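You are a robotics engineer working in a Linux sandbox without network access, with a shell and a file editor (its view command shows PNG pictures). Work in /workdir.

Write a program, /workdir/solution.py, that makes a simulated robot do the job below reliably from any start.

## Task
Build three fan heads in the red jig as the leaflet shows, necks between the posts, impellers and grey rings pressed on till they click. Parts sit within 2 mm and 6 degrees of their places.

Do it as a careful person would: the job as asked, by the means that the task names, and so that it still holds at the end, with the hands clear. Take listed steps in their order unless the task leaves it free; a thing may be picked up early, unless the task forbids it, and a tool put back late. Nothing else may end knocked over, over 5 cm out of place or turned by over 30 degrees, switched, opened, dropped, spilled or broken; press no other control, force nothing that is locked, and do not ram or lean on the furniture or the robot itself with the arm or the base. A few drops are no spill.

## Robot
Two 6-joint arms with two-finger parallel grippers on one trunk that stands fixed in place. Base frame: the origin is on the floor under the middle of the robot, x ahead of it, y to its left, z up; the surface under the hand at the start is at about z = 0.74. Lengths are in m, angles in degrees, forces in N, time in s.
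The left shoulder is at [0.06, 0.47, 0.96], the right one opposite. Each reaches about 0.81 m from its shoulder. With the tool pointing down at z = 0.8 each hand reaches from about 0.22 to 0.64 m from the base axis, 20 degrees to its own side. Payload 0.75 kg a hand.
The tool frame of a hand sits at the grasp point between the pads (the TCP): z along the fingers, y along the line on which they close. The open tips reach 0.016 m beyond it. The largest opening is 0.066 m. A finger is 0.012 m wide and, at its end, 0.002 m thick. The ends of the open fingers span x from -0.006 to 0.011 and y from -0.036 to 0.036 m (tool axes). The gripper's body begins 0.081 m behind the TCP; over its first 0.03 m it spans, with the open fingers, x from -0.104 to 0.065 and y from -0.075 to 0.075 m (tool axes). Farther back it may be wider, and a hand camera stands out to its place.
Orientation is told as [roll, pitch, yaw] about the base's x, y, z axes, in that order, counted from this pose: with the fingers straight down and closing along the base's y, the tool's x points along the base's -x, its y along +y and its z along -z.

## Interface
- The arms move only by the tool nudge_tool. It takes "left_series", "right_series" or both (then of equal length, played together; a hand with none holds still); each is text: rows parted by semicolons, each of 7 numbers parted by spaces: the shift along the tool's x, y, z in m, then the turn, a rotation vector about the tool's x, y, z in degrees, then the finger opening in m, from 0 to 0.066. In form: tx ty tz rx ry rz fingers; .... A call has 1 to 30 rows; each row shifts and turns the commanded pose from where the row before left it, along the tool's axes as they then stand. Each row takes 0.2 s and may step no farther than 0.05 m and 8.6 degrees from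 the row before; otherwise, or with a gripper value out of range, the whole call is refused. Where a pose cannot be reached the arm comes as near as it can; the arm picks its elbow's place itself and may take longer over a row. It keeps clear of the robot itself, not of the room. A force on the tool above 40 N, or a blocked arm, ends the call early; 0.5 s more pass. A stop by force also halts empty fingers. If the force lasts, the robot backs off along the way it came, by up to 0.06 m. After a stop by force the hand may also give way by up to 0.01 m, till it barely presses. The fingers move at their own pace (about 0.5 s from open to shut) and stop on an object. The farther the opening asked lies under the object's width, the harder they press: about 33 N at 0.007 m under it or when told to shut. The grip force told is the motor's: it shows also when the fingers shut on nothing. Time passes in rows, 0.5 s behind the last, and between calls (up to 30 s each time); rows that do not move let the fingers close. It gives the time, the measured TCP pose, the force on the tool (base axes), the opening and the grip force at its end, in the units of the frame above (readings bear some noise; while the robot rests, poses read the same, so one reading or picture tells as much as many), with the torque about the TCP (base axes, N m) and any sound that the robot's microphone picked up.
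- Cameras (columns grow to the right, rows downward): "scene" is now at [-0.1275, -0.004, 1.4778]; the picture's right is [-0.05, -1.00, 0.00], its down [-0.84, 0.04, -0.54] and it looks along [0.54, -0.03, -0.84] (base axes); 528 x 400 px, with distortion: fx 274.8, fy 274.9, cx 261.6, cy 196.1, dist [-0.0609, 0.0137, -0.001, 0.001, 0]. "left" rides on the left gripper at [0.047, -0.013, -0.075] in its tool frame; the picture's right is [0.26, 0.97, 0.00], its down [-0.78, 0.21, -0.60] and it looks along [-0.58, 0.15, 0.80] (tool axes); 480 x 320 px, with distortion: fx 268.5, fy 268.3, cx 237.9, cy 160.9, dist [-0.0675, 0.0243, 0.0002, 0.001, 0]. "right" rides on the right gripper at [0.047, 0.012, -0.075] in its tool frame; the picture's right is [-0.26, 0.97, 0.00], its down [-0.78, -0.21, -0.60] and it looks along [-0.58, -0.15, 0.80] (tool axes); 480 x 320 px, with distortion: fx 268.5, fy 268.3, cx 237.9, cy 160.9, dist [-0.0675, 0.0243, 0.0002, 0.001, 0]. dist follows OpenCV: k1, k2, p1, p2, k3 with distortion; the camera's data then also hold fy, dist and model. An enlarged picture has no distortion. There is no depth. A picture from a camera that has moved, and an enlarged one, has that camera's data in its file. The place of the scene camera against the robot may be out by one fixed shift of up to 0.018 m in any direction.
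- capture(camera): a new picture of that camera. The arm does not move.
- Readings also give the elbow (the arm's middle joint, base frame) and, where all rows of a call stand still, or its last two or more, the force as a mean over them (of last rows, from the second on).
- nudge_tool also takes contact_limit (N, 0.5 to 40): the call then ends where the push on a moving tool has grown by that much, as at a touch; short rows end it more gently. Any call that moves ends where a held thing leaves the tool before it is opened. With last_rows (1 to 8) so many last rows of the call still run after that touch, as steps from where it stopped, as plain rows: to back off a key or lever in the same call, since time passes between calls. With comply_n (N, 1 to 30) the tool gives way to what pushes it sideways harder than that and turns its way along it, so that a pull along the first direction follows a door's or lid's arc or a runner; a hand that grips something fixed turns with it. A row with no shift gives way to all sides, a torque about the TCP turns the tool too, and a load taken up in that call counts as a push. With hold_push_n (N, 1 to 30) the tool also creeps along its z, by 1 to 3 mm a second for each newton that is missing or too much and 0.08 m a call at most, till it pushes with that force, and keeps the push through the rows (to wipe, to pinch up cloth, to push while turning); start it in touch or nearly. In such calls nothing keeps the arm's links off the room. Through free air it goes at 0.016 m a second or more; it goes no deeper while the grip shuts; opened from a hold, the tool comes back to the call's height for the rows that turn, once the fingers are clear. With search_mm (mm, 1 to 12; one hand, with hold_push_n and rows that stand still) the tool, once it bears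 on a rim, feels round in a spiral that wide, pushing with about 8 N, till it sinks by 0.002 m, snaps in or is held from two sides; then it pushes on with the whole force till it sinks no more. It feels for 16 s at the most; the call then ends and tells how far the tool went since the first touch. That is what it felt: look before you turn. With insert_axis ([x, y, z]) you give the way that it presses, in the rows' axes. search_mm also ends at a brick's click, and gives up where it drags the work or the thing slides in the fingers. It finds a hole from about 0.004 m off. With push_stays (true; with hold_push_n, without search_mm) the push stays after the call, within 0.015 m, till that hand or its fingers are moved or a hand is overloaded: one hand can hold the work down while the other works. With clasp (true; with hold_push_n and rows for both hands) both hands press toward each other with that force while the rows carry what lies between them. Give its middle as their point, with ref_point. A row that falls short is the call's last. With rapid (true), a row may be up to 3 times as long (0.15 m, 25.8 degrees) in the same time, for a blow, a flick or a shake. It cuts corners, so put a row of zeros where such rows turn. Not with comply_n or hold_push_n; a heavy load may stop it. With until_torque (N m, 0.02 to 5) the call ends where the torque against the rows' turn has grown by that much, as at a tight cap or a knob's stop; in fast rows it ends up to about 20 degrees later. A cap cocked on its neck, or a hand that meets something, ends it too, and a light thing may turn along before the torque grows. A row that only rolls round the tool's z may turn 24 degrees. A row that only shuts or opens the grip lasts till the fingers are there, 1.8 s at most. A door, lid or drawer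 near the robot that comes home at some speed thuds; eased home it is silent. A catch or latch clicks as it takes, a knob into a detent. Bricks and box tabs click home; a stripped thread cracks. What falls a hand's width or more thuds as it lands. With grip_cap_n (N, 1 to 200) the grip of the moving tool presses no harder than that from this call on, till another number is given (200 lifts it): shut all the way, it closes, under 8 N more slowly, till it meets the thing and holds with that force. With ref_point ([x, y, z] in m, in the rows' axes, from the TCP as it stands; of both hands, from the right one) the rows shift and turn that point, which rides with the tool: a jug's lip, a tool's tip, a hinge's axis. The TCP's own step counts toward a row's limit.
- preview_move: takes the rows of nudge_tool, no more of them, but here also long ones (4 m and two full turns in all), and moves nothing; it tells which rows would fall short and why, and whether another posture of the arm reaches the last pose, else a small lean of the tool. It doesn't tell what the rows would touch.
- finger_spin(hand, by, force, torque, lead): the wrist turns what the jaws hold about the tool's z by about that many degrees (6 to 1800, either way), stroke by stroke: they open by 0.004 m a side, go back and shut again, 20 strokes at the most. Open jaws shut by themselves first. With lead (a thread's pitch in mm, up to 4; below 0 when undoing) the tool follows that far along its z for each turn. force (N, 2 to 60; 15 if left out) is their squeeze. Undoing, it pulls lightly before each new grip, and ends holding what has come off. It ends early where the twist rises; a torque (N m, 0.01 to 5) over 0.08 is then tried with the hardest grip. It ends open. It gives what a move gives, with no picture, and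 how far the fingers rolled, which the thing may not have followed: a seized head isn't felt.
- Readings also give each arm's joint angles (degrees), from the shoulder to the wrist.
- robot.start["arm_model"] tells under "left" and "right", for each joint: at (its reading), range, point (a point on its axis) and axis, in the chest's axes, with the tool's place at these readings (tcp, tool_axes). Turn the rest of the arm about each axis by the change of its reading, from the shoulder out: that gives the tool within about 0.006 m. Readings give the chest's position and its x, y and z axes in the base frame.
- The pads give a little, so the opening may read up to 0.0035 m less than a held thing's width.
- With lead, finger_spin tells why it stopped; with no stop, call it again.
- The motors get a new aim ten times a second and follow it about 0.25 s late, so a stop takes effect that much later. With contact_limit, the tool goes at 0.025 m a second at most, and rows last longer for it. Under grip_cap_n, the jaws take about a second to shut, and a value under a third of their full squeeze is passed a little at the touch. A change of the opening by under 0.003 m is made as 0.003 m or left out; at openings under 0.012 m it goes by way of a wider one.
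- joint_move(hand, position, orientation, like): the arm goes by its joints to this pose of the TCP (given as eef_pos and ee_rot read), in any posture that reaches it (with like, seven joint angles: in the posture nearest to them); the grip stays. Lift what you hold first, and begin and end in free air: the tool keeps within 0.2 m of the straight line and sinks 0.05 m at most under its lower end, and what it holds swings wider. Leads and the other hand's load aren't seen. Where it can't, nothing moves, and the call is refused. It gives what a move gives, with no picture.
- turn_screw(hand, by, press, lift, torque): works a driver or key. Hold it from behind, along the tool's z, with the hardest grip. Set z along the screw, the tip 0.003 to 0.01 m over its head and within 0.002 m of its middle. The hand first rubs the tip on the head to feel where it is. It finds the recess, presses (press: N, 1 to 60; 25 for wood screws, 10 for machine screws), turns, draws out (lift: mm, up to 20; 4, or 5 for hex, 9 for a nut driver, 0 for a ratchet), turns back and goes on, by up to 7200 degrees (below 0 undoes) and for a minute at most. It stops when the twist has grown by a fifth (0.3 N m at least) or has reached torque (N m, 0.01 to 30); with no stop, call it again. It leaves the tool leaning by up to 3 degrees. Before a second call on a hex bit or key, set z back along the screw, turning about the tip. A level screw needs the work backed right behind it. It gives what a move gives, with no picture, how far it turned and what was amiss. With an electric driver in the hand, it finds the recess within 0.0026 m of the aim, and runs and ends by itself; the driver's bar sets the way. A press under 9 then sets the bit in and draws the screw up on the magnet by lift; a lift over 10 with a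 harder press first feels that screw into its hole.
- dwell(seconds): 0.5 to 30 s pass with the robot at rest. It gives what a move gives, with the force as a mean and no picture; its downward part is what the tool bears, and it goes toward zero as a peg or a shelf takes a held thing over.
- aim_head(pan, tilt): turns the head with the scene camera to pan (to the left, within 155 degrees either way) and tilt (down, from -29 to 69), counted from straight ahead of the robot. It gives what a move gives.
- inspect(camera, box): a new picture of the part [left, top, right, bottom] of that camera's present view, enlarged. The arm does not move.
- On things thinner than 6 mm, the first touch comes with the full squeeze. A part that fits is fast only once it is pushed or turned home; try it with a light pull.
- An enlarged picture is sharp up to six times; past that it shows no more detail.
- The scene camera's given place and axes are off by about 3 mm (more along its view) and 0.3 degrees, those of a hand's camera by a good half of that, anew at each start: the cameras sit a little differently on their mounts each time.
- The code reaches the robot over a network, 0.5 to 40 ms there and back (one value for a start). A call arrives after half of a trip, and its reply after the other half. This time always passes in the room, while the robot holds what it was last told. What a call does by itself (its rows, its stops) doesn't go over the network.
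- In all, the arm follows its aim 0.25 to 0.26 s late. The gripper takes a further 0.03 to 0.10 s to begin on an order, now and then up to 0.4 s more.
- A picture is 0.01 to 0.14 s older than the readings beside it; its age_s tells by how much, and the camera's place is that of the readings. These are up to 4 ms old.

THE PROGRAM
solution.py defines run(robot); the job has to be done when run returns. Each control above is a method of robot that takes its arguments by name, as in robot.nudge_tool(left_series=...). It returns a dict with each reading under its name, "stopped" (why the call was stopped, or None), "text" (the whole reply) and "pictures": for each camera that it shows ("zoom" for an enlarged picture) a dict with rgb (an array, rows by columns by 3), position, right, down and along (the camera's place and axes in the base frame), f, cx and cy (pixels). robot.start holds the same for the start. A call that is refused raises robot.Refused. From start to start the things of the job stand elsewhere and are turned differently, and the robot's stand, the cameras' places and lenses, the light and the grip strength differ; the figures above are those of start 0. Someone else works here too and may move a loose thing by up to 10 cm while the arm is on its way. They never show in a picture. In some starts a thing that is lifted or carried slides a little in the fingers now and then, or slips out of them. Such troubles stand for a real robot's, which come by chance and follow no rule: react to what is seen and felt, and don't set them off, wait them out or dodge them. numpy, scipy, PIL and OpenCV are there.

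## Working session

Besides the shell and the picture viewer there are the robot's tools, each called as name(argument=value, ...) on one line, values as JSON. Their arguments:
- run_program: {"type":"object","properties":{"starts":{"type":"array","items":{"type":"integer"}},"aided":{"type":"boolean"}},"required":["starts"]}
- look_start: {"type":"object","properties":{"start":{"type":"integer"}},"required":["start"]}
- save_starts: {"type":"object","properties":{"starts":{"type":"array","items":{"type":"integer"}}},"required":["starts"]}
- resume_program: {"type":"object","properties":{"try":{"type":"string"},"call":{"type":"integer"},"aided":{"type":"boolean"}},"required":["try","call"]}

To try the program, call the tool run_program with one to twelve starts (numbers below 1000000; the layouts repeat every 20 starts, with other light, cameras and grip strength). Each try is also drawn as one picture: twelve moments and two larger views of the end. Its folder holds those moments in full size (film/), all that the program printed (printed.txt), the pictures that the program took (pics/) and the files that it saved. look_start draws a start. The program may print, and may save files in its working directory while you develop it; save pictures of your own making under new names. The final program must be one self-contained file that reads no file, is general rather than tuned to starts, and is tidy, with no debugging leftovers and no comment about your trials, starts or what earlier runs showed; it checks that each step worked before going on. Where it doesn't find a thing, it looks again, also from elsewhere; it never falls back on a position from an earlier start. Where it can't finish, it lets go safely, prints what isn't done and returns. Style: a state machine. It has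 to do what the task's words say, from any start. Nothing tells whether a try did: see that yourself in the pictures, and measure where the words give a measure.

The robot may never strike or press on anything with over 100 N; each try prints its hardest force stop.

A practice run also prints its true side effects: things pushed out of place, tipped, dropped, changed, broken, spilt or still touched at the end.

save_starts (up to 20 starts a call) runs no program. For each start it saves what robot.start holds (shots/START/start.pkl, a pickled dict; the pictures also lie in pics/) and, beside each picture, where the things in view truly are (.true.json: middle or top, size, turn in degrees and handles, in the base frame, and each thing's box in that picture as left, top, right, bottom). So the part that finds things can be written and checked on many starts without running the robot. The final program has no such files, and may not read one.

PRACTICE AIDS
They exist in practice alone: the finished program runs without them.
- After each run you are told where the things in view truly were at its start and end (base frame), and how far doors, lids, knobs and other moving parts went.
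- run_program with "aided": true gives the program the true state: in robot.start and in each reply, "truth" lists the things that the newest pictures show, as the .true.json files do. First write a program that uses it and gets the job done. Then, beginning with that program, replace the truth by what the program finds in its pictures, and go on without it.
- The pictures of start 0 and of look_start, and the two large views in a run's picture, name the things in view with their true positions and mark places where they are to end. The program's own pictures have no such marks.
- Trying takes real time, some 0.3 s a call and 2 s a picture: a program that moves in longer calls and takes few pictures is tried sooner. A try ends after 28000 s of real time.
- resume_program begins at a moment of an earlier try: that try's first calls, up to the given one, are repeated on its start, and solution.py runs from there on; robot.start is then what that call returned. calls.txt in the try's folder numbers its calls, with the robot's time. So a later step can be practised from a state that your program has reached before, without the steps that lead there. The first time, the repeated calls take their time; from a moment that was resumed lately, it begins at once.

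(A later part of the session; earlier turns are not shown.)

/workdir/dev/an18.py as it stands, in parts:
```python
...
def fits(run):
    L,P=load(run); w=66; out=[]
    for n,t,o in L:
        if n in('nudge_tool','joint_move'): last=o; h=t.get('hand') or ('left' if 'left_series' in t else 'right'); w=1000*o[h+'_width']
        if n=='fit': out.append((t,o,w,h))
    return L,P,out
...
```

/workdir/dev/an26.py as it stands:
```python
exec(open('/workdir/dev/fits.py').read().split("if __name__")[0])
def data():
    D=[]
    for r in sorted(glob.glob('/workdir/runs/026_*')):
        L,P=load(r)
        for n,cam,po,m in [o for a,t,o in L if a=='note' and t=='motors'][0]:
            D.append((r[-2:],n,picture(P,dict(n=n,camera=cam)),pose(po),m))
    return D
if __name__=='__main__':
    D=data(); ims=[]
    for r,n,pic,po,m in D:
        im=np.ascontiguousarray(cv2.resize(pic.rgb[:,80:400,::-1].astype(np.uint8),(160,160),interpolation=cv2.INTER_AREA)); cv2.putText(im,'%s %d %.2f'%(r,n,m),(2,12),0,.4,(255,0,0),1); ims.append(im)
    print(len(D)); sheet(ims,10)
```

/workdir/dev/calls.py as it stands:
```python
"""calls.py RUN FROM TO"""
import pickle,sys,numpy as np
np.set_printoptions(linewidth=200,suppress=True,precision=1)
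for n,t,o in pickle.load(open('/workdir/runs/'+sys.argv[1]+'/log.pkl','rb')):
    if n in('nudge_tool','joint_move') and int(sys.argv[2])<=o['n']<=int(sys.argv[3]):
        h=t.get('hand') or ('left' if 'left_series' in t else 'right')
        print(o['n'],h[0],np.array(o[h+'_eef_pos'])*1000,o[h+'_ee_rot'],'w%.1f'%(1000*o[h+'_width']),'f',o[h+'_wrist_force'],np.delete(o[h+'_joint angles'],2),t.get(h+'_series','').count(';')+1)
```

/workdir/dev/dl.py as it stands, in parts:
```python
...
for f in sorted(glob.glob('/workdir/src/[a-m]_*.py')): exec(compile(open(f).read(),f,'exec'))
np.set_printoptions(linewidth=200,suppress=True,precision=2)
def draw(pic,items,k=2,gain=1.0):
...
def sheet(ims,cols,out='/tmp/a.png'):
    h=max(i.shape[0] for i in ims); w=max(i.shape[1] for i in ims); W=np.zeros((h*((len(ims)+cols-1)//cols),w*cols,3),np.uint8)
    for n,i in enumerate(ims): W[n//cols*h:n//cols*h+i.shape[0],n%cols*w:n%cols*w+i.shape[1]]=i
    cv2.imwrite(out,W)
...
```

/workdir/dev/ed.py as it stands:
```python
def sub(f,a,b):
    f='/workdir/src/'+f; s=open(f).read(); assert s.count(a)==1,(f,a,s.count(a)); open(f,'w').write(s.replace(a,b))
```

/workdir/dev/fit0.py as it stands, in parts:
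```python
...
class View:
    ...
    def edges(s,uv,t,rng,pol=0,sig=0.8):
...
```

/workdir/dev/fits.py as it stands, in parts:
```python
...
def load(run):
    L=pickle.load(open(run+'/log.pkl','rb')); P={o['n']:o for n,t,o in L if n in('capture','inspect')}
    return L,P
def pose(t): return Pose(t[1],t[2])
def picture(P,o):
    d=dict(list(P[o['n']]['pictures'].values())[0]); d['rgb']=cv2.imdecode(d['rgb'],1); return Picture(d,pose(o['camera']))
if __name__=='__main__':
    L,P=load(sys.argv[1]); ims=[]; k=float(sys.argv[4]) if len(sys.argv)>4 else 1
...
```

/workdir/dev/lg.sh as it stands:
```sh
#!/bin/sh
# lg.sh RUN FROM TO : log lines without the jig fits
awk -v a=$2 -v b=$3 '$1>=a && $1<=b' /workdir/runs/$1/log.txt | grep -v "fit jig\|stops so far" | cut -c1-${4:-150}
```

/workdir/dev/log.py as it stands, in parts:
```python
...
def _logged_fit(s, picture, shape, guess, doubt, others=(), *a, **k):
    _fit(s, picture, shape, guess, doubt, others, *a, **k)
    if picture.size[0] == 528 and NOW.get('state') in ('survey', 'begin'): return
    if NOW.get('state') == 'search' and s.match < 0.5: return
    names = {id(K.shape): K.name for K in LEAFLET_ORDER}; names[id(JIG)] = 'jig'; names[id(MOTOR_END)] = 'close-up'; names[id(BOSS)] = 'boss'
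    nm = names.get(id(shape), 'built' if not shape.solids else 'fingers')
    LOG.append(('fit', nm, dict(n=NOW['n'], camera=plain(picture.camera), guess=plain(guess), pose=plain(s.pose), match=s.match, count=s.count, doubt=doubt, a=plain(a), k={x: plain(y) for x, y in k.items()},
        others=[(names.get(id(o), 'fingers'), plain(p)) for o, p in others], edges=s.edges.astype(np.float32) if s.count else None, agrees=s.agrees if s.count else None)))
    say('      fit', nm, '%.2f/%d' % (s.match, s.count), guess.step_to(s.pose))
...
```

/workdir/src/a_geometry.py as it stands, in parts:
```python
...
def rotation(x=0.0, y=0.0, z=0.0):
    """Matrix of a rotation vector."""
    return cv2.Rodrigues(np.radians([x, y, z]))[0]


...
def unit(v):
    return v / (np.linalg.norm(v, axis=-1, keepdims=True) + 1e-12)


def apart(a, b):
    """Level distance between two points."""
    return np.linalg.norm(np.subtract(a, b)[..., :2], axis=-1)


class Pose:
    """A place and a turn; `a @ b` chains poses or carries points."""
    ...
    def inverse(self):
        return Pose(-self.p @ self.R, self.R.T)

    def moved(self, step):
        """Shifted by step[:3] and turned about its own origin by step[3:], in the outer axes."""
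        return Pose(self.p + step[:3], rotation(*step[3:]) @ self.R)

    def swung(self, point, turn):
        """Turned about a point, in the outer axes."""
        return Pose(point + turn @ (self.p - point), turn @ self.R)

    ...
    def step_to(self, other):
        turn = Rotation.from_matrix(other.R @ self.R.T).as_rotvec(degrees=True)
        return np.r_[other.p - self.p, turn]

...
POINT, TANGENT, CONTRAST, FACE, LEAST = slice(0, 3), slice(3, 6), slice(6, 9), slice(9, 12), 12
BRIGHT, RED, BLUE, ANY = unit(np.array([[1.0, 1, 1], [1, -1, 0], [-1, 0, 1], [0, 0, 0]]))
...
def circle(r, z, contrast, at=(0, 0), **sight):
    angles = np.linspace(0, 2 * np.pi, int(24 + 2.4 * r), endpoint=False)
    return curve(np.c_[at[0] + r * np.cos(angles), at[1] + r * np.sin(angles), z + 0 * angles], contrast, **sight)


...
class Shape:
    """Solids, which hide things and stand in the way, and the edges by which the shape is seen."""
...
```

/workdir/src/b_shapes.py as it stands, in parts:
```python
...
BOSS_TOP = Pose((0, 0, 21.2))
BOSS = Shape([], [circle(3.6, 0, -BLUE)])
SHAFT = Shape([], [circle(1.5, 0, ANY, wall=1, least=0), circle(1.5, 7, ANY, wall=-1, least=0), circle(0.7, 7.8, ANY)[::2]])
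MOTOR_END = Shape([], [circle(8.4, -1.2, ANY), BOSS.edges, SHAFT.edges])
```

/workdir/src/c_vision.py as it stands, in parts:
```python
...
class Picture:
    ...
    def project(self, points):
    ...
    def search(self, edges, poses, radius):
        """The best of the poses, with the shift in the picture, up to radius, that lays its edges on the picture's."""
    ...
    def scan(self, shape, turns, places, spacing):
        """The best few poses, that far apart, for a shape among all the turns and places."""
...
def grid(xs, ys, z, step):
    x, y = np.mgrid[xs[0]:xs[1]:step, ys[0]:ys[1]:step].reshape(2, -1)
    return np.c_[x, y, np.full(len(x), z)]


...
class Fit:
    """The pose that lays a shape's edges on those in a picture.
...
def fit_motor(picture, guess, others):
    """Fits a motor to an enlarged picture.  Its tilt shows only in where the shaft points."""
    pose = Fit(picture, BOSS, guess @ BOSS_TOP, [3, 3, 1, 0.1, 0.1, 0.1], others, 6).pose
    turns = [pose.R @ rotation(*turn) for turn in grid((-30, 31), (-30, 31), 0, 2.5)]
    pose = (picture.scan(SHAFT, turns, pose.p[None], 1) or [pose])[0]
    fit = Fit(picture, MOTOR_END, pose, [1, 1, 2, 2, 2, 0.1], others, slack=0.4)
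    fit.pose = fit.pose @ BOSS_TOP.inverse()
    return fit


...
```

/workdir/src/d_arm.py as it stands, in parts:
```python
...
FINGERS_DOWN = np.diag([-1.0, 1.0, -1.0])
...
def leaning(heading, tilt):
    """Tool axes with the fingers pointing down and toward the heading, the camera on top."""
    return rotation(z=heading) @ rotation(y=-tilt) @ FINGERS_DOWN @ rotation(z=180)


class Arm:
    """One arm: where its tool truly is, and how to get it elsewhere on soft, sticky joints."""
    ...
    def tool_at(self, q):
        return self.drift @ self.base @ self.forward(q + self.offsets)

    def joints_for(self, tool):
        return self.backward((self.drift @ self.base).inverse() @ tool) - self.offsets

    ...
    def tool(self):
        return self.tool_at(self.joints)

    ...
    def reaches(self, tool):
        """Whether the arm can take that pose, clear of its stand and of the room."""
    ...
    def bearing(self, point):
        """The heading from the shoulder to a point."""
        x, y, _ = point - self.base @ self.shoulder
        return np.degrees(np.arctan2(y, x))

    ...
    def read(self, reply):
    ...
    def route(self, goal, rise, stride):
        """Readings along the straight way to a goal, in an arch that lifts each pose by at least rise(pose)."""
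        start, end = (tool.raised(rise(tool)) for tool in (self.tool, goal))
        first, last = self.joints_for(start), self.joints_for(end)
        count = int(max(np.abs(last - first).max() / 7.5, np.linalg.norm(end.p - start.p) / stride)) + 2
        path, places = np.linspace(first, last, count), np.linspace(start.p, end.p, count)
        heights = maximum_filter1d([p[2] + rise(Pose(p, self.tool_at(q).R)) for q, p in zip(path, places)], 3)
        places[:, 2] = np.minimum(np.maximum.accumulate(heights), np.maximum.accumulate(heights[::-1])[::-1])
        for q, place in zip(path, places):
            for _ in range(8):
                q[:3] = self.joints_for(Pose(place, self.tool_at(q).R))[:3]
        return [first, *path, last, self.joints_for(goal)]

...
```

```bash
cd /workdir && export OMP_NUM_THREADS=1 && sh dev/lg.sh 027_start74 186 245 | cut -c1-140; grep -h "close-up" runs/027*/log.txt | awk '{print $5}' | cut -d/ -f1 | sort -n | awk '{a[NR]=$1} END{print NR, a[1],a[int(NR*.05)],a[int(NR*.1)],a[int(NR*.25)],a[int(NR*.5)]}'
```

```text
 188   289 VERIFY
 189   289       fit rear grille 0.83/353 [-0.1  0.2  0.   0.2 -0.2  0. ]
 189   289    SEATED rear grille 2 True [-0.4 -0.3  0. ]
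 189   289 APPROACH right motor [ -67.7 -288.4   -6.3] seat 0 t30 h48/80 c7
 193   306       fit motor 0.73/63 [-1.6  1.   0.2  0.   0.   3.4]
 194   306       fit boss 0.47/32 [-0.2 -0.1 -0.4 -0.   0.  -0. ]
 194   306       fit close-up 0.84/116 [ 0.1 -0.   0.9  0.6  0.1 -0. ]
 194   306 GRASP
 196   307       fit motor 0.71/63 [ 0.  -0.  -0.5  0.   0.   0. ]
 197   307       fit boss 1.00/32 [-0.1 -0.  -1.5 -0.  -0.   0. ]
 197   307       fit close-up 0.99/116 [ 0.  -0.1  1.5 -0.2 -0.2  0. ]
 205   314 LIFT w 16.299999999999997 e [ 0.1 -0.5 -0.6 -0.1 -0.3 -2.6]
 207   315       fit motor 0.64/50 [ 0.   0.2 -0.1 -0.4  0.1  0. ]
 208   315       fit boss 0.38/32 [-1.5 -0.9 -0.1 -0.   0.   0. ]
 208   315       fit close-up 0.30/116 [-0.2  0.3 -1.3  5.  -1.7  0. ]
 208   315     watch False slide [0. 0. 0. 0. 0. 0.]
 208   315 LOSE_SIGHT
 208   315 ### SETBACK it is not seen in the fingers
 208   315 TRANSPORT
 209   317 PUT_DOWN
 210   317       fit motor 0.65/49 [-0.   0.2 -0.1 -0.4  0.1 -0. ]
 211   317       fit boss 0.38/32 [-1.5 -0.9 -0.   0.   0.  -0. ]
 211   317       fit close-up 0.40/104 [ 0.   0.4 -1.1  0.4  0.1 -0. ]
 211   317     watch True slide [-5.2 -2.1 -0.9 -5.2 10.1 -0. ]
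 213   319     push 2.5 f [ 0.8 -0.3  3.8]
 215   321 APPROACH right motor [ -73.8 -290.2   -6.1] seat 0 t30 h52/80 c7
 217   324       fit motor 0.75/64 [ 5.2  0.7  0.2  0.  -0.  -0.6]
 218   324       fit boss 1.00/32 [-0.   0.1 -2.3 -0.  -0.   0. ]
 218   324       fit close-up 0.97/116 [-0.  -0.1  2.2  0.7 -0.  -0. ]
 218   324 GRASP
 220   326       fit motor 0.71/62 [ 0.1  0.2  0.3  0.   0.  -0.1]
 221   326       fit boss 0.28/32 [-1.6 -1.  -0.3 -0.  -0.   0. ]
 221   326       fit close-up 0.36/116 [ 0.   0.3 -2.2  0.2 -0.3  0. ]
 221   326 APPROACH right motor [ -68.7 -289.3   -6. ] seat 0 t30 h52/80 c7
 223   328       fit motor 0.74/61 [ 0.1  0.3 -0.2  0.   0.  -2.2]
 224   328       fit boss 0.88/32 [-0.2 -0.1 -1.4 -0.  -0.   0. ]
 224   328       fit close-up 0.92/116 [ 0.  -0.1  1.5 -0.2  0.   0. ]
 224   328 GRASP
 226   329       fit motor 0.69/65 [ 0.1 -0.1  0.6  0.1  0.  -0. ]
 227   329       fit boss 0.31/32 [-1.5 -1.  -0.1 -0.  -0.   0. ]
 227   329       fit close-up 0.37/116 [ 0.1  0.3 -1.4 -0.3 -0.8  0. ]
 227   329 APPROACH right motor [ -68.8 -289.2   -6. ] seat 0 t30 h52/80 c7
 229   331       fit motor 0.68/63 [ 0.3 -0.   0.2  0.   0.  -0.3]
 230   331       fit boss 0.47/32 [-0.3 -0.2 -0.3 -0.   0.  -0. ]
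 230   331       fit close-up 0.86/116 [ 0.1 -0.   0.7  0.1  0.  -0. ]
 230   331 GRASP
 232   332       fit motor 0.70/66 [-0.2  0.2  0.1  0.1  0.  -0. ]
 233   332       fit boss 0.44/32 [-0.2 -0.1 -0.2 -0.   0.  -0. ]
 233   332       fit close-up 0.85/116 [ 0.1  0.1 -0.1 -0.1  0.1 -0. ]
 237   336 LIFT w 16.299999999999997 e [ 0.4 -0.2 -0.2  0.2 -0.6 -2.1]
 239   337       fit motor 0.37/51 [ 0.   0.1 -0.1 -0.2  0.   0. ]
 240   337       fit boss 0.34/32 [-1.7 -0.8 -0.2 -0.  -0.   0. ]
 240   337       fit close-up 0.39/106 [ 0.1  0.2  0.7  2.4  0.5 -0. ]
 240   337     watch False slide [0. 0. 0. 0. 0. 0.]
 240   337 LOSE_SIGHT
 240   337 ### SETBACK it is not seen in the fingers
 240   337 TRANSPORT
 241   339 PUT_DOWN
 242   339       fit motor 0.65/49 [-0.1  0.2 -0.1 -0.3 -0.3 -0.1]
 243   339       fit boss 0.31/32 [-1.5 -0.9 -0.1 -0.  -0.   0. ]
 243   339       fit close-up 0.35/105 [ 0.1  0.1  0.3  1.5  1.  -0. ]
 243   339     watch False slide [0. 0. 0. 0. 0. 0.]
 245   341     push 2.5 f [ 0.8 -0.5  3.2]
153 0.30 0.36 0.39 0.88 0.94
```

```bash
cd /workdir && export OMP_NUM_THREADS=1 && cat > dev/cu.py <<'EOF'
"""cu.py RUN n1,n2..: close-ups with all fitted edges"""
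exec(open('/workdir/dev/fits.py').read().split("if __name__")[0])
ims=[]
for spec in sys.argv[1:]:
    run,ns=spec.split(':'); L,P=load('runs/'+run); F={o['n']:o for n,t,o in L if n=='fit' and t=='close-up'}
    for c in map(int,ns.split(',')):
        c=min(F,key=lambda n:abs(n-c)); o=F[c]; pic=picture(P,o); im=np.ascontiguousarray(pic.rgb[...,::-1].astype(np.uint8))
        if o['count']:
            for u,g in zip(pic.project(pose(o['pose'])@o['edges'][:,POINT]),o['agrees']): cv2.circle(im,tuple(np.round(u*16).astype(int)),14,(0,255,0) if g else (0,0,255),-1,cv2.LINE_AA,4)
        im=np.ascontiguousarray(im[:,80:400]); cv2.putText(im,'%s %d %.2f'%(run[-2:],c,o['match']),(4,16),0,.55,(255,0,0),1); ims.append(im)
sheet(ims,4)
EOF
python3 dev/cu.py 027_start74:200,208,212,240,261,389,415,510 027_start56:208,212,333,337
```

```text
(no output)
```

View /tmp/a.png

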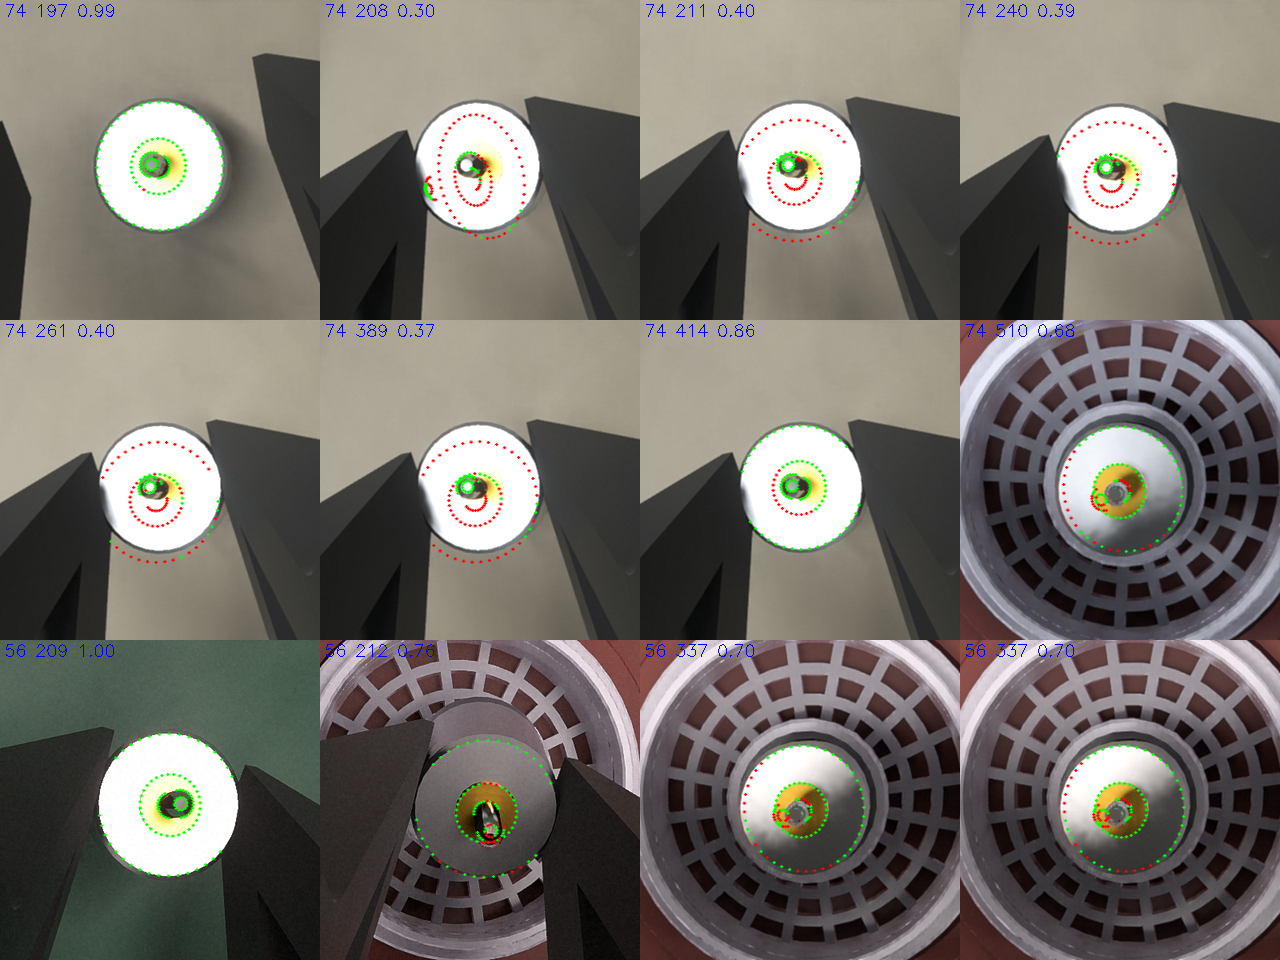

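```bash
cd /workdir && export OMP_NUM_THREADS=1 && cat > dev/an28.py <<'EOF'
"""motor close-up fit on all logged close-ups, from wrong guesses"""
exec(open('/workdir/dev/an26.py').read().split("if __name__=='__main__':\n    D=")[0])
import os
FACE_ = Shape([], [circle(8.4, -1.2, ANY), circle(3.6, 0, -BLUE)])
def new(picture, guess, others=(), V=0):
    pose = Fit(picture, FACE_, guess @ BOSS_TOP, [3, 3, 1, 0.1, 0.1, 0.1], others, 6, slack=1.3 if V<2 else .6).pose
    turns = [pose.R @ rotation(*turn) for turn in grid((-30, 31), (-30, 31), 0, 2.5)]
    starts = [pose] + picture.scan(SHAFT if V!=1 else MOTOR_END, turns, pose.p[None], 1)
    fit = max((Fit(picture, MOTOR_END, start, [1, 1, 2, 2, 2, 0.1], others, slack=0.4) for start in starts), key=lambda fit: fit.match)
    fit.pose = fit.pose @ BOSS_TOP.inverse()
    return fit
if not os.path.exists('/tmp/cu.pkl'):
    D=[(r,n,pic,po) for r,n,pic,po,m in data() if m>.5]
    for r in sorted(glob.glob('runs/027*')):
        L,P=load(r)
        for a,t,o in L:
            if a=='fit' and t=='boss': D.append((r[-2:],o['n'],picture(P,o),pose(o['guess'])@BOSS_TOP.inverse()))
    E=[]
    for r,n,pic,po in D:
        f=max((new(pic,g,V=V) for g in (po,Pose((po@BOSS_TOP).p)@BOSS_TOP.inverse()) for V in (0,1)),key=lambda f:f.match)
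        pic.rgb=pic.rgb.astype(np.uint8); E.append((r,n,pic,po,f.pose,f.match))
    pickle.dump(E,open('/tmp/cu.pkl','wb'))
    print('ref',np.percentile([e[5] for e in E],[0,1,5,25,50]),[(e[0],e[1],round(e[4].tilt),round(e[5],2)) for e in E if e[4].tilt>4 or e[5]<.7])
for V in map(int,sys.argv[1:]):
    rng=np.random.default_rng(0); bad=[[],[]]; good=[]
    for r,n,pic,po,ref,m in pickle.load(open('/tmp/cu.pkl','rb')):
        pic.rgb=pic.rgb.astype(np.float32)
        for k in range(2):
            g=ref.swung(ref@(0,0,16.3),rotation(*rng.normal(size=2)*10)).moved(np.r_[rng.normal(size=3)*(1.5,1.5,2),0,0,0]) if k else po
            f=new(pic,g,V=V) if V<9 else fit_motor(pic,g,()); e=ref.step_to(f.pose)
            if np.hypot(*e[3:5])>2 or abs(e[2])>1.2: bad[k].append((r,n,round(np.hypot(*e[3:5])),round(e[2],1),round(f.match,2)))
            else: good.append(f.match)
    print(V,len(bad[0]),len(bad[1]),len(good),np.percentile(good,[0,5,50]),bad[0],bad[1][:14])
EOF
sed -i "s/^np.set_printoptions(linewidth=200,suppress=True,precision=2)/np.set_printoptions(linewidth=200,suppress=True,precision=2,legacy='1.25')/" dev/dl.py; rm -f /tmp/cu.pkl; python3 dev/an28.py; (python3 dev/an28.py 0 2 > /tmp/b.txt &  python3 dev/an28.py 1; wait; cat /tmp/b.txt)
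```

```text
ref [0.7  0.75 0.78 0.89 0.94] [('56', 212, 15, 0.8), ('56', 215, 5, 0.98), ('56', 234, 4, 1.0), ('74', 477, 1, 0.7)]
1 5 25 340 [0.68 0.78 0.94] [('56', 212, 18, -0.2, 0.79), ('56', 345, 3, -0.4, 0.89), ('74', 515, 3, 0.1, 0.89), ('74', 518, 3, -0.3, 0.87), ('74', 521, 3, 0.4, 0.86)] [('46', 52, 6, -1.1, 0.86), ('49', 75, 3, -0.8, 0.82), ('53', 53, 3, -0.7, 0.82), ('53', 56, 9, -1.3, 0.81), ('53', 75, 6, 2.5, 0.65), ('56', 51, 4, -0.8, 0.83), ('56', 289, 4, -0.3, 0.89), ('58', 273, 18, 8.5, 0.66), ('58', 282, 3, -0.2, 0.83), ('58', 292, 8, 0.1, 0.81), ('58', 302, 11, 5.5, 0.57), ('71', 180, 5, -0.3, 0.87), ('71', 208, 5, 0.6, 0.85), ('71', 211, 7, -0.1, 0.85)]
0 1 8 361 [0.68 0.77 0.94] [('56', 212, 18, -0.2, 0.79)] [('53', 75, 1, 4.5, 0.66), ('56', 212, 1, 2.9, 0.56), ('58', 273, 2, 5.2, 0.68), ('58', 302, 2, 2.6, 0.72), ('71', 306, 2, 3.3, 0.77), ('74', 477, 5, 0.8, 0.67), ('74', 510, 9, 4.7, 0.69), ('74', 518, 5, 0.5, 0.9)]
2 3 5 362 [0.66 0.77 0.94] [('56', 212, 21, 1.1, 0.79), ('74', 477, 2, -5.9, 0.91), ('74', 521, 8, 2.4, 0.64)] [('49', 75, 1, 4.9, 0.66), ('53', 64, 1, 4.6, 0.72), ('53', 75, 1, 4.5, 0.66), ('74', 510, 9, 4.7, 0.67), ('74', 518, 5, 0.5, 0.9)]
```

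```bash
cd /workdir && export OMP_NUM_THREADS=1 && cat > dev/an29.py <<'EOF'
sys_argv=None
exec(open('/workdir/dev/an28.py').read().split("if not os.path")[0])
ims=[]
for r,n,pic,po,ref,m in pickle.load(open('/tmp/cu.pkl','rb')):
    if (r,n) in (('56',212),('56',215),('74',477),('74',510)):
        pic.rgb=pic.rgb.astype(np.float32)
        for p in (ref,new(pic,po).pose):
            f=Fit(pic,MOTOR_END,p@BOSS_TOP,[.01]*6,slack=.4)
            u=np.round(pic.project(p@(0,0,23))).astype(int); k=4; h=48
            im=cv2.resize(pic.rgb[u[1]-h:u[1]+h,u[0]-h:u[0]+h,::-1],None,fx=k,fy=k,interpolation=cv2.INTER_CUBIC).clip(0,255).astype(np.uint8).copy()
            for v,g in zip(pic.project(f.pose@f.edges[:,POINT]),f.agrees): cv2.circle(im,tuple(np.round(((v-u+h+.5)*k-.5)*16).astype(int)),18,(0,255,0) if g else (0,0,255),-1,cv2.LINE_AA,4)
            cv2.putText(im,'%s %d %.2f t%.0f'%(r,n,f.match,p.tilt),(2,12),0,.5,(255,0,0),1); ims.append(im)
sheet(ims,4)
EOF
python3 dev/an29.py; sh dev/lg.sh 027_start56 207 236 | cut -c1-150
```

```text
 208   349       fit motor 0.60/50 [-0.   0.  -0.1  0.1  0.1 -0. ]
 209   349       fit boss 1.00/32 [-0.2  0.   0.2 -0.   0.  -0. ]
 209   349       fit close-up 1.00/104 [-0.1 -0.1 -0.1 -0.3 -0.3 -0. ]
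 209   349     watch True slide [-0.1 -0.1  0.  -0.3 -0.1 -0. ]
 209   349 TRANSPORT
 210   354 ALIGN
 211   354       fit motor 0.42/48 [-0.3  0.4 -0.  -0.6 -0.3  0. ]
 212   354       fit boss 0.84/32 [-0.8  0.7 -0.7 -0.  -0.  -0. ]
 212   354       fit close-up 0.76/104 [-0.1  0.1  0.2  0.   0.4 -0. ]
 212   354     watch True slide [  1.9  -3.    0.1 -12.3  -8.6   0.1] at [  0.3  -0.7  20.2 -11.9  -8.3   0.2] f [-14.3  10.6   2.3]
 212   354 ### SETBACK it has slid in the fingers
 212   354 TRANSPORT
 213   359 PUT_DOWN
 214   359       fit motor 0.54/54 [ 0.2 -0.4  0.1  0.9  0.3 -0. ]
 215   359       fit boss 1.00/32 [ 0.1 -0.3  1.   0.   0.  -0. ]
 215   359       fit close-up 0.98/105 [-0.  -0.  -0.  -0.3  1.3 -0. ]
 215   359     watch True slide [-0.6  3.   0.4 11.1  3.   0.5]
 217   361     push 2.5 f [ 0.5 -1.1  5.6]
 219   363 APPROACH left motor [-260.4   81.1   -9.3] seat 0 t30 h-68/-52 c5
 221   366       fit motor 0.74/62 [ 0.1 -0.   0.2  0.   0.  -0.2]
 222   366       fit boss 1.00/32 [-0.3  0.  -0.1 -0.   0.  -0. ]
 222   366       fit close-up 1.00/116 [-0.  -0.   0.3  0.  -0.  -0. ]
 222   366 GRASP
 224   367       fit motor 0.69/65 [ 0.4  0.3 -0.3 -0.   0.   0. ]
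 225   367       fit boss 1.00/32 [-0.2 -0.  -0.3 -0.   0.  -0. ]
 225   367       fit close-up 1.00/116 [-0.1 -0.   0.2 -0.1 -0.1  0. ]
 228   370 LIFT w 16.7 e [-1.   0.5 -0.3 -0.2  0.1 -1.2]
 230   371       fit motor 0.60/50 [ 0.6 -0.1 -0.1  0.2  0.8 -0. ]
 231   371       fit boss 1.00/32 [-0.1  0.   0.3 -0.   0.  -0. ]
 231   371       fit close-up 1.00/105 [-0.1 -0.1 -0.1 -2.1  0.5  0. ]
 231   371     watch True slide [ 0.8 -0.2  0.1  0.1 -0.3 -0. ]
 231   371 TRANSPORT
 232   376 ALIGN
 233   376       fit motor 0.63/51 [ 0.   0.1 -0.  -0.2 -0.1  0. ]
 234   376       fit boss 1.00/32 [-0.1  0.2  0.4 -0.   0.  -0. ]
 234   376       fit close-up 1.00/106 [-0.   0.   0.4 -1.  -0.2  0. ]
 234   376     watch True slide [ 0.5 -1.3  0.8 -4.5 -1.7  0. ] at [-3.5 -1.7 21.7 -4.1 -1.3 -0.2] f [-17.2  13.3   2.5]
```

View /tmp/a.png

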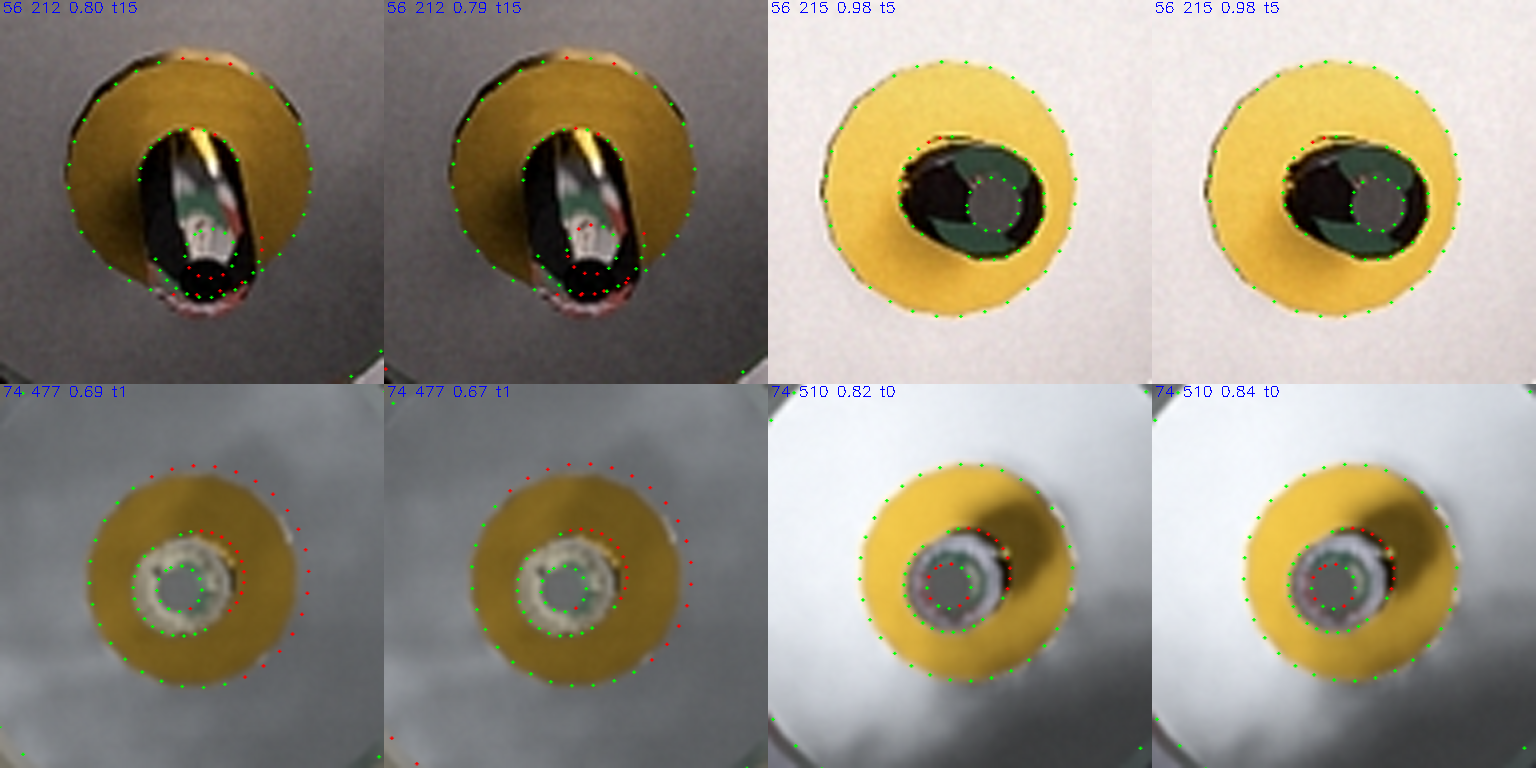

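```bash
cd /workdir && export OMP_NUM_THREADS=1 && cat > dev/path.py <<'EOF'
"""path.py RUN n..: commanded tool path of a call, anchored at the readings before and after"""
exec(open('/workdir/dev/dl.py').read())
L=pickle.load(open('/workdir/runs/'+sys.argv[1]+'/log.pkl','rb')); C=[(n,t,o) for n,t,o in L if n in('nudge_tool','joint_move')]
np.set_printoptions(precision=0)
for c in map(int,sys.argv[2:]):
    i=[k for k,x in enumerate(C) if x[2]['n']==c][0]; t=C[i][1]; h='left' if 'left_series' in t else 'right'
    def rd(o): return Pose(1000*np.array(o[h+'_eef_pos']),Rotation.from_euler('xyz',o[h+'_ee_rot'],degrees=True).as_matrix()@FINGERS_DOWN)
    p=rd(C[i-1][2]); print(c,'from',p.p,'to',rd(C[i][2]).p,'t',C[i-1][2]['t'],C[i][2]['t']); o=[]
    for r in t[h+'_series'].split(';'):
        r=np.array(r.split(),float); p=p@Pose(r[:3]*1000,rotation(*r[3:6])); o.append(str(p.p))
    print('  ',' '.join(o))
EOF
python3 dev/path.py 027_start56 210 213 232; python3 dev/calls.py 027_start56 205 220; for r in 56 74; do grep "watch" runs/027_start$r/log.txt | python3 -c "
import sys,re,numpy as np
for l in sys.stdin:
    v=np.array(re.search(r'slide \[(.*?)\]',l).group(1).split(),float)
    if np.linalg.norm(v[:3])>2 or np.linalg.norm(v[3:])>3: print(l.rstrip()[:130])
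"; echo; done
```

```text
210 from [326.  27. 792.] to [586.  41. 799.] t 349.2 354.1
   [328.  26. 798.] [327.  27. 798.] [353.  30. 789.] [377.  31. 790.] [401.  33. 791.] [425.  34. 792.] [449.  35. 794.] [473.  36. 795.] [486.  35. 815.] [499.  35. 836.] [520.  39. 819.] [545.  40. 819.] [567.  42. 819.] [555.  62. 807.] [540.  83. 796.] [566.  61. 797.] [588.  42. 799.] [586.  43. 792.] [586.  43. 792.]
213 from [586.  41. 799.] to [329.  24. 784.] t 354.1 358.9
   [590.  39. 829.] [565.  58. 817.] [537.  79. 806.] [550.  58. 817.] [562.  37. 829.] [540.  34. 843.] [516.  33. 842.] [491.  33. 840.] [467.  31. 813.] [444.  30. 815.] [420.  29. 813.] [396.  28. 811.] [372.  27. 810.] [348.  25. 809.] [324.  24. 807.] [326.  26. 797.] [324.  28. 777.] [324.  28. 777.]
232 from [325.  26. 790.] to [583.  38. 800.] t 371.2 376.2
   [325.  24. 796.] [324.  26. 795.] [350.  28. 787.] [374.  30. 788.] [398.  31. 789.] [422.  32. 790.] [446.  33. 791.] [470.  34. 792.] [484.  33. 812.] [497.  32. 833.] [518.  36. 816.] [543.  36. 817.] [566.  39. 816.] [556.  57. 806.] [544.  75. 797.] [567.  55. 796.] [586.  38. 796.] [585.  40. 789.] [585.  40. 789.]
205 l [325.3  26.5 767.3] [-3.5, 28.9, 106.3] w27.9 f [3.6, -4.0, -1.3] [ 57.4  35.9 103.2  19.9  12.9 146.4] 1
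206 l [325.2  26.7 767.2] [-3.4, 28.9, 106.4] w16.3 f [-1.7, 0.2, 0.4] [ 57.4  35.9 103.2  20.3  13.  146. ] 3
207 l [326.3  27.  791.9] [-3.5, 28.7, 106.8] w16.3 f [4.0, -6.4, -5.8] [ 57.4  32.5 103.2  14.9  16.1 151.8] 2
210 l [585.6  40.8 798.9] [-4.1, 27.6, 122.2] w16.3 f [-14.3, 10.6, 2.3] [ 37.7  63.1  39.9   6.9  49.8 157.6] 19
213 l [328.6  24.5 783.8] [-3.8, 29.5, 105.2] w16.7 f [1.2, -2.2, 3.9] [ 57.   33.9 102.8  20.   14.8 145.1] 18
216 l [326.2  26.6 770.8] [-3.5, 28.6, 105.5] w16.7 f [-0.2, 2.1, 2.8] [ 57.2  35.4 102.8  20.   14.1 145.3] 1
217 l [324.9  27.2 766.7] [-3.1, 28.5, 106.1] w16.7 f [0.5, -1.1, 5.6] [ 57.2  35.9 103.   21.3  13.7 144.5] 1
218 l [324.5  28.8 764.3] [-3.5, 28.0, 106.0] w27.5 f [1.2, 0.8, 3.2] [ 57.4  36.1 103.   18.7  13.7 147.1] 2
219 l [324.8  29.  797.8] [-3.5, 27.8, 106.1] w27.5 f [-0.2, 1.2, -6.3] [ 57.4  31.5 103.   13.7  18.2 152.4] 3
220 l [324.5  24.  812.3] [-3.5, 29.0, 105.2] w65.6 f [0.3, -1.4, 4.1] [ 57.4  30.1 102.7  15.5  19.1 150. ] 7
  56   122     watch True slide [ 1.4 -2.3  0.2  0.1 -0.  -1.8]
 212   354     watch True slide [  1.9  -3.    0.1 -12.3  -8.6   0.1] at [  0.3  -0.7  20.2 -11.9  -8.3   0.2] f [-14.3  10.6   2.
 215   359     watch True slide [-0.6  3.   0.4 11.1  3.   0.5]
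 234   376     watch True slide [ 0.5 -1.3  0.8 -4.5 -1.7  0. ] at [-3.5 -1.7 21.7 -4.1 -1.3 -0.2] f [-17.2  13.3   2.5]
 316   471     watch True slide [ 0.1 -2.1  0.4 -0.4  0.2 -0. ]
 574   782     watch True slide [-5.  -0.4  0.9 -0.6  8.8  0.2] at [-1.2  0.1  4.3 -2.   8.8 -9.5] f [11.6 11.6  3.7]

 101   168     watch True slide [ 0.9  1.6  1.   0.7 -0.9 -1. ]
 211   317     watch True slide [-5.2 -2.1 -0.9 -5.2 10.1 -0. ]
 697   799     watch True slide [  3.1  -6.9   0.9 -11.1  -5.6  -1.8] at [  2.   -7.4  53.2 -11.3  -5.6  -1.9] f [-13.2  15.8   0.
 717   828     watch True slide [  4.5 -10.2   1.9 -18.2  -8.2  -0.7] at [  6.1 -10.   55.5 -18.4  -8.4  -0.6] f [-14.   17.8   0.
 897  1039     watch True slide [-0.  -2.1  0.3 -0.6 -0.4 -1.3]
```

```bash
cd /workdir && export OMP_NUM_THREADS=1 && cat > dev/an30.py <<'EOF'
"""how far routes stray from their straight line"""
exec(open('/workdir/dev/dl.py').read())
import time
class R: start=pickle.load(open('/workdir/shots/0/start.pkl','rb'))
rng=np.random.default_rng(0); out=[]; t=time.time()
a=Arm(R(),'left')
def rnd():
    while 1:
        p=np.array([rng.uniform(280,640),rng.uniform(-100,500),rng.uniform(765,900)]); T=Pose(p,leaning(a.bearing(p)+rng.choice([-1,1])*rng.uniform(12,80),rng.uniform(21,48)))
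        if a.reaches(T) and a.reaches(Pose((*p[:2],870),T.R)): return T
for k in range(300):
    s,g=rnd(),rnd(); a.joints=a.joints_for(s); h=rng.uniform(780,860)
    Q=a.route(g,lambda tool:max(0,h-tool.p[2]),24); P=np.array([a.tool_at(q).p for q in Q]); u=unit((g.p-s.p)[:2]); d=P[:,:2]-s.p[:2]
    along=d@u; off=np.hypot(d@[-u[1],u[0]],along-along.clip(0,apart(s.p,g.p)))
    out.append((off.max(),max(0,h-P[1:-1,2].min()),np.abs(np.diff(Q[1:-1],axis=0)).max(),min(q[2] for q in Q),max(q[1] for q in Q)))
print(np.percentile(out,[0,50,90,97,100],axis=0).T,(time.time()-t)/300)
EOF
python3 dev/an30.py; python3 - <<'EOF'
exec(open('/workdir/dev/ed.py').read())
sub('d_arm.py','''            for _ in range(8):
                q[:3] = self.joints_for(Pose(place, self.tool_at(q).R))[:3]
''','''            q[:3] = least_squares(lambda big: self.tool_at(np.r_[big, q[3:]]).p - place, q[:3], max_nfev=8).x
''')
sub('b_shapes.py','''BOSS = Shape([], [circle(3.6, 0, -BLUE)])
''','''MOTOR_FACE = Shape([], [circle(8.4, -1.2, ANY), circle(3.6, 0, -BLUE)])
''')
sub('b_shapes.py','''[circle(8.4, -1.2, ANY), BOSS.edges, SHAFT.edges]''','''[MOTOR_FACE.edges, SHAFT.edges]''')
sub('c_vision.py','''    pose = Fit(picture, BOSS, guess''','''    pose = Fit(picture, MOTOR_FACE, guess''')
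sub('c_vision.py','''    pose = (picture.scan(SHAFT, turns, pose.p[None], 1) or [pose])[0]
    fit = Fit(picture, MOTOR_END, pose, [1, 1, 2, 2, 2, 0.1], others, slack=0.4)
''','''    fit = max((Fit(picture, MOTOR_END, start, [1, 1, 2, 2, 2, 0.1], others, slack=0.4)
               for start in [pose] + picture.scan(SHAFT, turns, pose.p[None], 1)), key=lambda fit: fit.match)
''')
EOF
sed -i 's/id(BOSS)/id(MOTOR_FACE)/' dev/log.py; python3 dev/an30.py; python3 dev/path.py 027_start74 696 716; sh dev/lg.sh 027_start56 548 583 | grep -v " fit " | cut -c1-140
```

```text
[[  0.     0.11   1.32   7.45  85.19]
 [  0.     0.     0.     0.21  24.18]
 [  1.95   7.23   7.49   9.55  25.38]
 [ 11.31  78.95 111.68 127.86 144.08]
 [ -2.96  39.98  55.81  62.79  71.53]] 0.019534045060475666
[[  0.     0.     0.     0.     0.  ]
 [  0.     0.     0.     0.     0.  ]
 [  1.95   7.23   7.48   8.66  12.97]
 [ 32.1   78.95 111.68 127.86 144.08]
 [ -2.96  39.98  55.81  62.31  68.45]] 0.03297119935353597
696 from [390. 303. 809.] to [488. -57. 856.] t 793.0 799.4
   [390. 304. 809.] [387. 305. 810.] [394. 280. 808.] [400. 258. 811.] [406. 235. 813.] [411. 213. 815.] [417. 190. 817.] [423. 168. 819.] [429. 145. 822.] [434. 133. 840.] [438. 121. 858.] [442. 100. 848.] [448.  77. 848.] [454.  54. 848.] [461.  30. 849.] [468.   6. 850.] [478. -21. 853.] [493. -55. 861.] [473. -38. 845.] [452. -19. 830.] [429.   3. 818.] [450. -20. 825.] [468. -41. 834.] [485. -59. 844.] [485. -59. 852.] [485. -59. 852.]
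716 from [393. 300. 810.] to [491. -56. 857.] t 821.1 828.3
   [393. 301. 811.] [390. 302. 811.] [397. 277. 810.] [403. 255. 812.] [408. 233. 814.] [414. 211. 816.] [420. 189. 818.] [425. 166. 821.] [431. 144. 823.] [440. 120. 859.] [444.  99. 849.] [450.  76. 849.] [456.  53. 849.] [463.  29. 850.] [471.   4. 852.] [484. -27. 857.] [502. -52. 867.] [515. -73. 878.] [524. -88. 889.] [511. -78. 874.] [495. -64. 860.] [477. -46. 847.] [456. -25. 835.] [433.   0. 825.] [452. -22. 831.] [470. -42. 837.] [485. -58. 845.] [486. -59. 853.] [486. -59. 853.]
 548   766     watch True slide [ 0.   0.2 -0.   0.4 -0.1  0.1] at [-0.2  0.9 25.1 -0.4  1.2 -5.1] f [3.1 2.3 4.3]
 549   767     push 2 f [2.4 3.2 3.4]
 550   767     watch True slide [-0.1  0.2 -0.1  0.5  0.2  0.1] at [-0.5  0.5 16.3 -0.3  1.3 -4.4] f [2.4 3.2 3.4]
 551   768     push 2 f [5.5 4.1 3.4]
 552   768     watch True slide [ 0.1 -0.1  0.  -0.2 -0.4 -0.1] at [-0.1 -0.4  7.4 -0.8  0.7 -3.9] f [5.5 4.1 3.4]
 553   769     push 2 f [6.3 5.9 6. ]
 554   769     watch True slide [-1.1 -0.2 -0.1 -0.2  1.3  0.5] at [ 1.2 -0.8  4.3 -0.9  1.5 -3.2] f [6.3 5.9 6. ]
 555   770     push 2 f [ 0.  -2.9  6.8]
 556   770     watch True slide [-1.  -0.2 -0.  -0.4  1.8  0.3] at [ 1.5 -0.9  3.7 -1.1  2.9 -3.6] f [ 0.  -2.9  6.8]
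 557   772     push 4 f [3.3 2.  8.3]
 558   772     watch True slide [-1.3 -0.1 -0.1 -0.1  1.8  0.3] at [ 1.9 -0.6  2.9 -1.2  3.7 -4.3] f [3.3 2.  8.3]
 559   772     push 8 f [12.6  8.6 11.4]
 560   772     watch True slide [-1.2  0.3  0.6  0.6  0.9  1.4] at [ 2.5 -0.9  2.5 -0.9  3.  -4.4] f [12.6  8.6 11.4]
 561   774 ### SETBACK it sticks
 561   774 ALIGN
 562   774     watch True slide [-0.9 -0.2  0.4 -0.3  1.9  0.3] at [ 0.8 -1.1  7.2 -1.7  5.1 -3.9] f [-1.4 -1.2 -6.1]
 569   779     watch True slide [-0.3  0.   0.1 -0.   0.7  0.1] at [ 1.5  1.7 11.1 -0.8  1.7 -9.7] f [ 4.2  2.6 -0.5]
 572   781 LOWER [-0.3 -0.5 -3.8  0.9 -1.1 10.6]
 573   782     push 2 f [11.6 11.6  3.7]
 574   782     watch True slide [-5.  -0.4  0.9 -0.6  8.8  0.2] at [-1.2  0.1  4.3 -2.   8.8 -9.5] f [11.6 11.6  3.7]
 575   783     push 2 f [8.6 6.9 5.4]
 576   783     watch True slide [-1.7 -0.2 -0.1 -0.4  2.6  0.6] at [  3.    1.    2.8  -1.1   7.  -11.7] f [8.6 6.9 5.4]
 577   784     push 2 f [5.6 2.4 3.9]
 578   784     watch True slide [-1.4 -0.1  0.  -0.2  2.5  0.3] at [  3.2  -1.5   2.7  -1.3   6.1 -14.3] f [5.6 2.4 3.9]
 579   785     push 6 f [ 3.6 -0.9  8.5]
 580   785     watch True slide [-1.6  0.   0.1  0.1  2.9  0.4] at [  3.1  -1.8   2.2  -0.7   6.2 -15.7] f [ 3.6 -0.9  8.5]
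 581   786 ### SETBACK it sticks
 581   786 ALIGN
 582   786     watch True slide [-0.8  0.   0.5  0.2  1.4  0.1] at [  2.3  -0.6  11.4  -0.4   7.6 -15.5] f [11.9 12.6 -5.8]
 582   786 ### SETBACK it has slid in the fingers
 582   786 TRANSPORT
 583   791 PUT_DOWN
```

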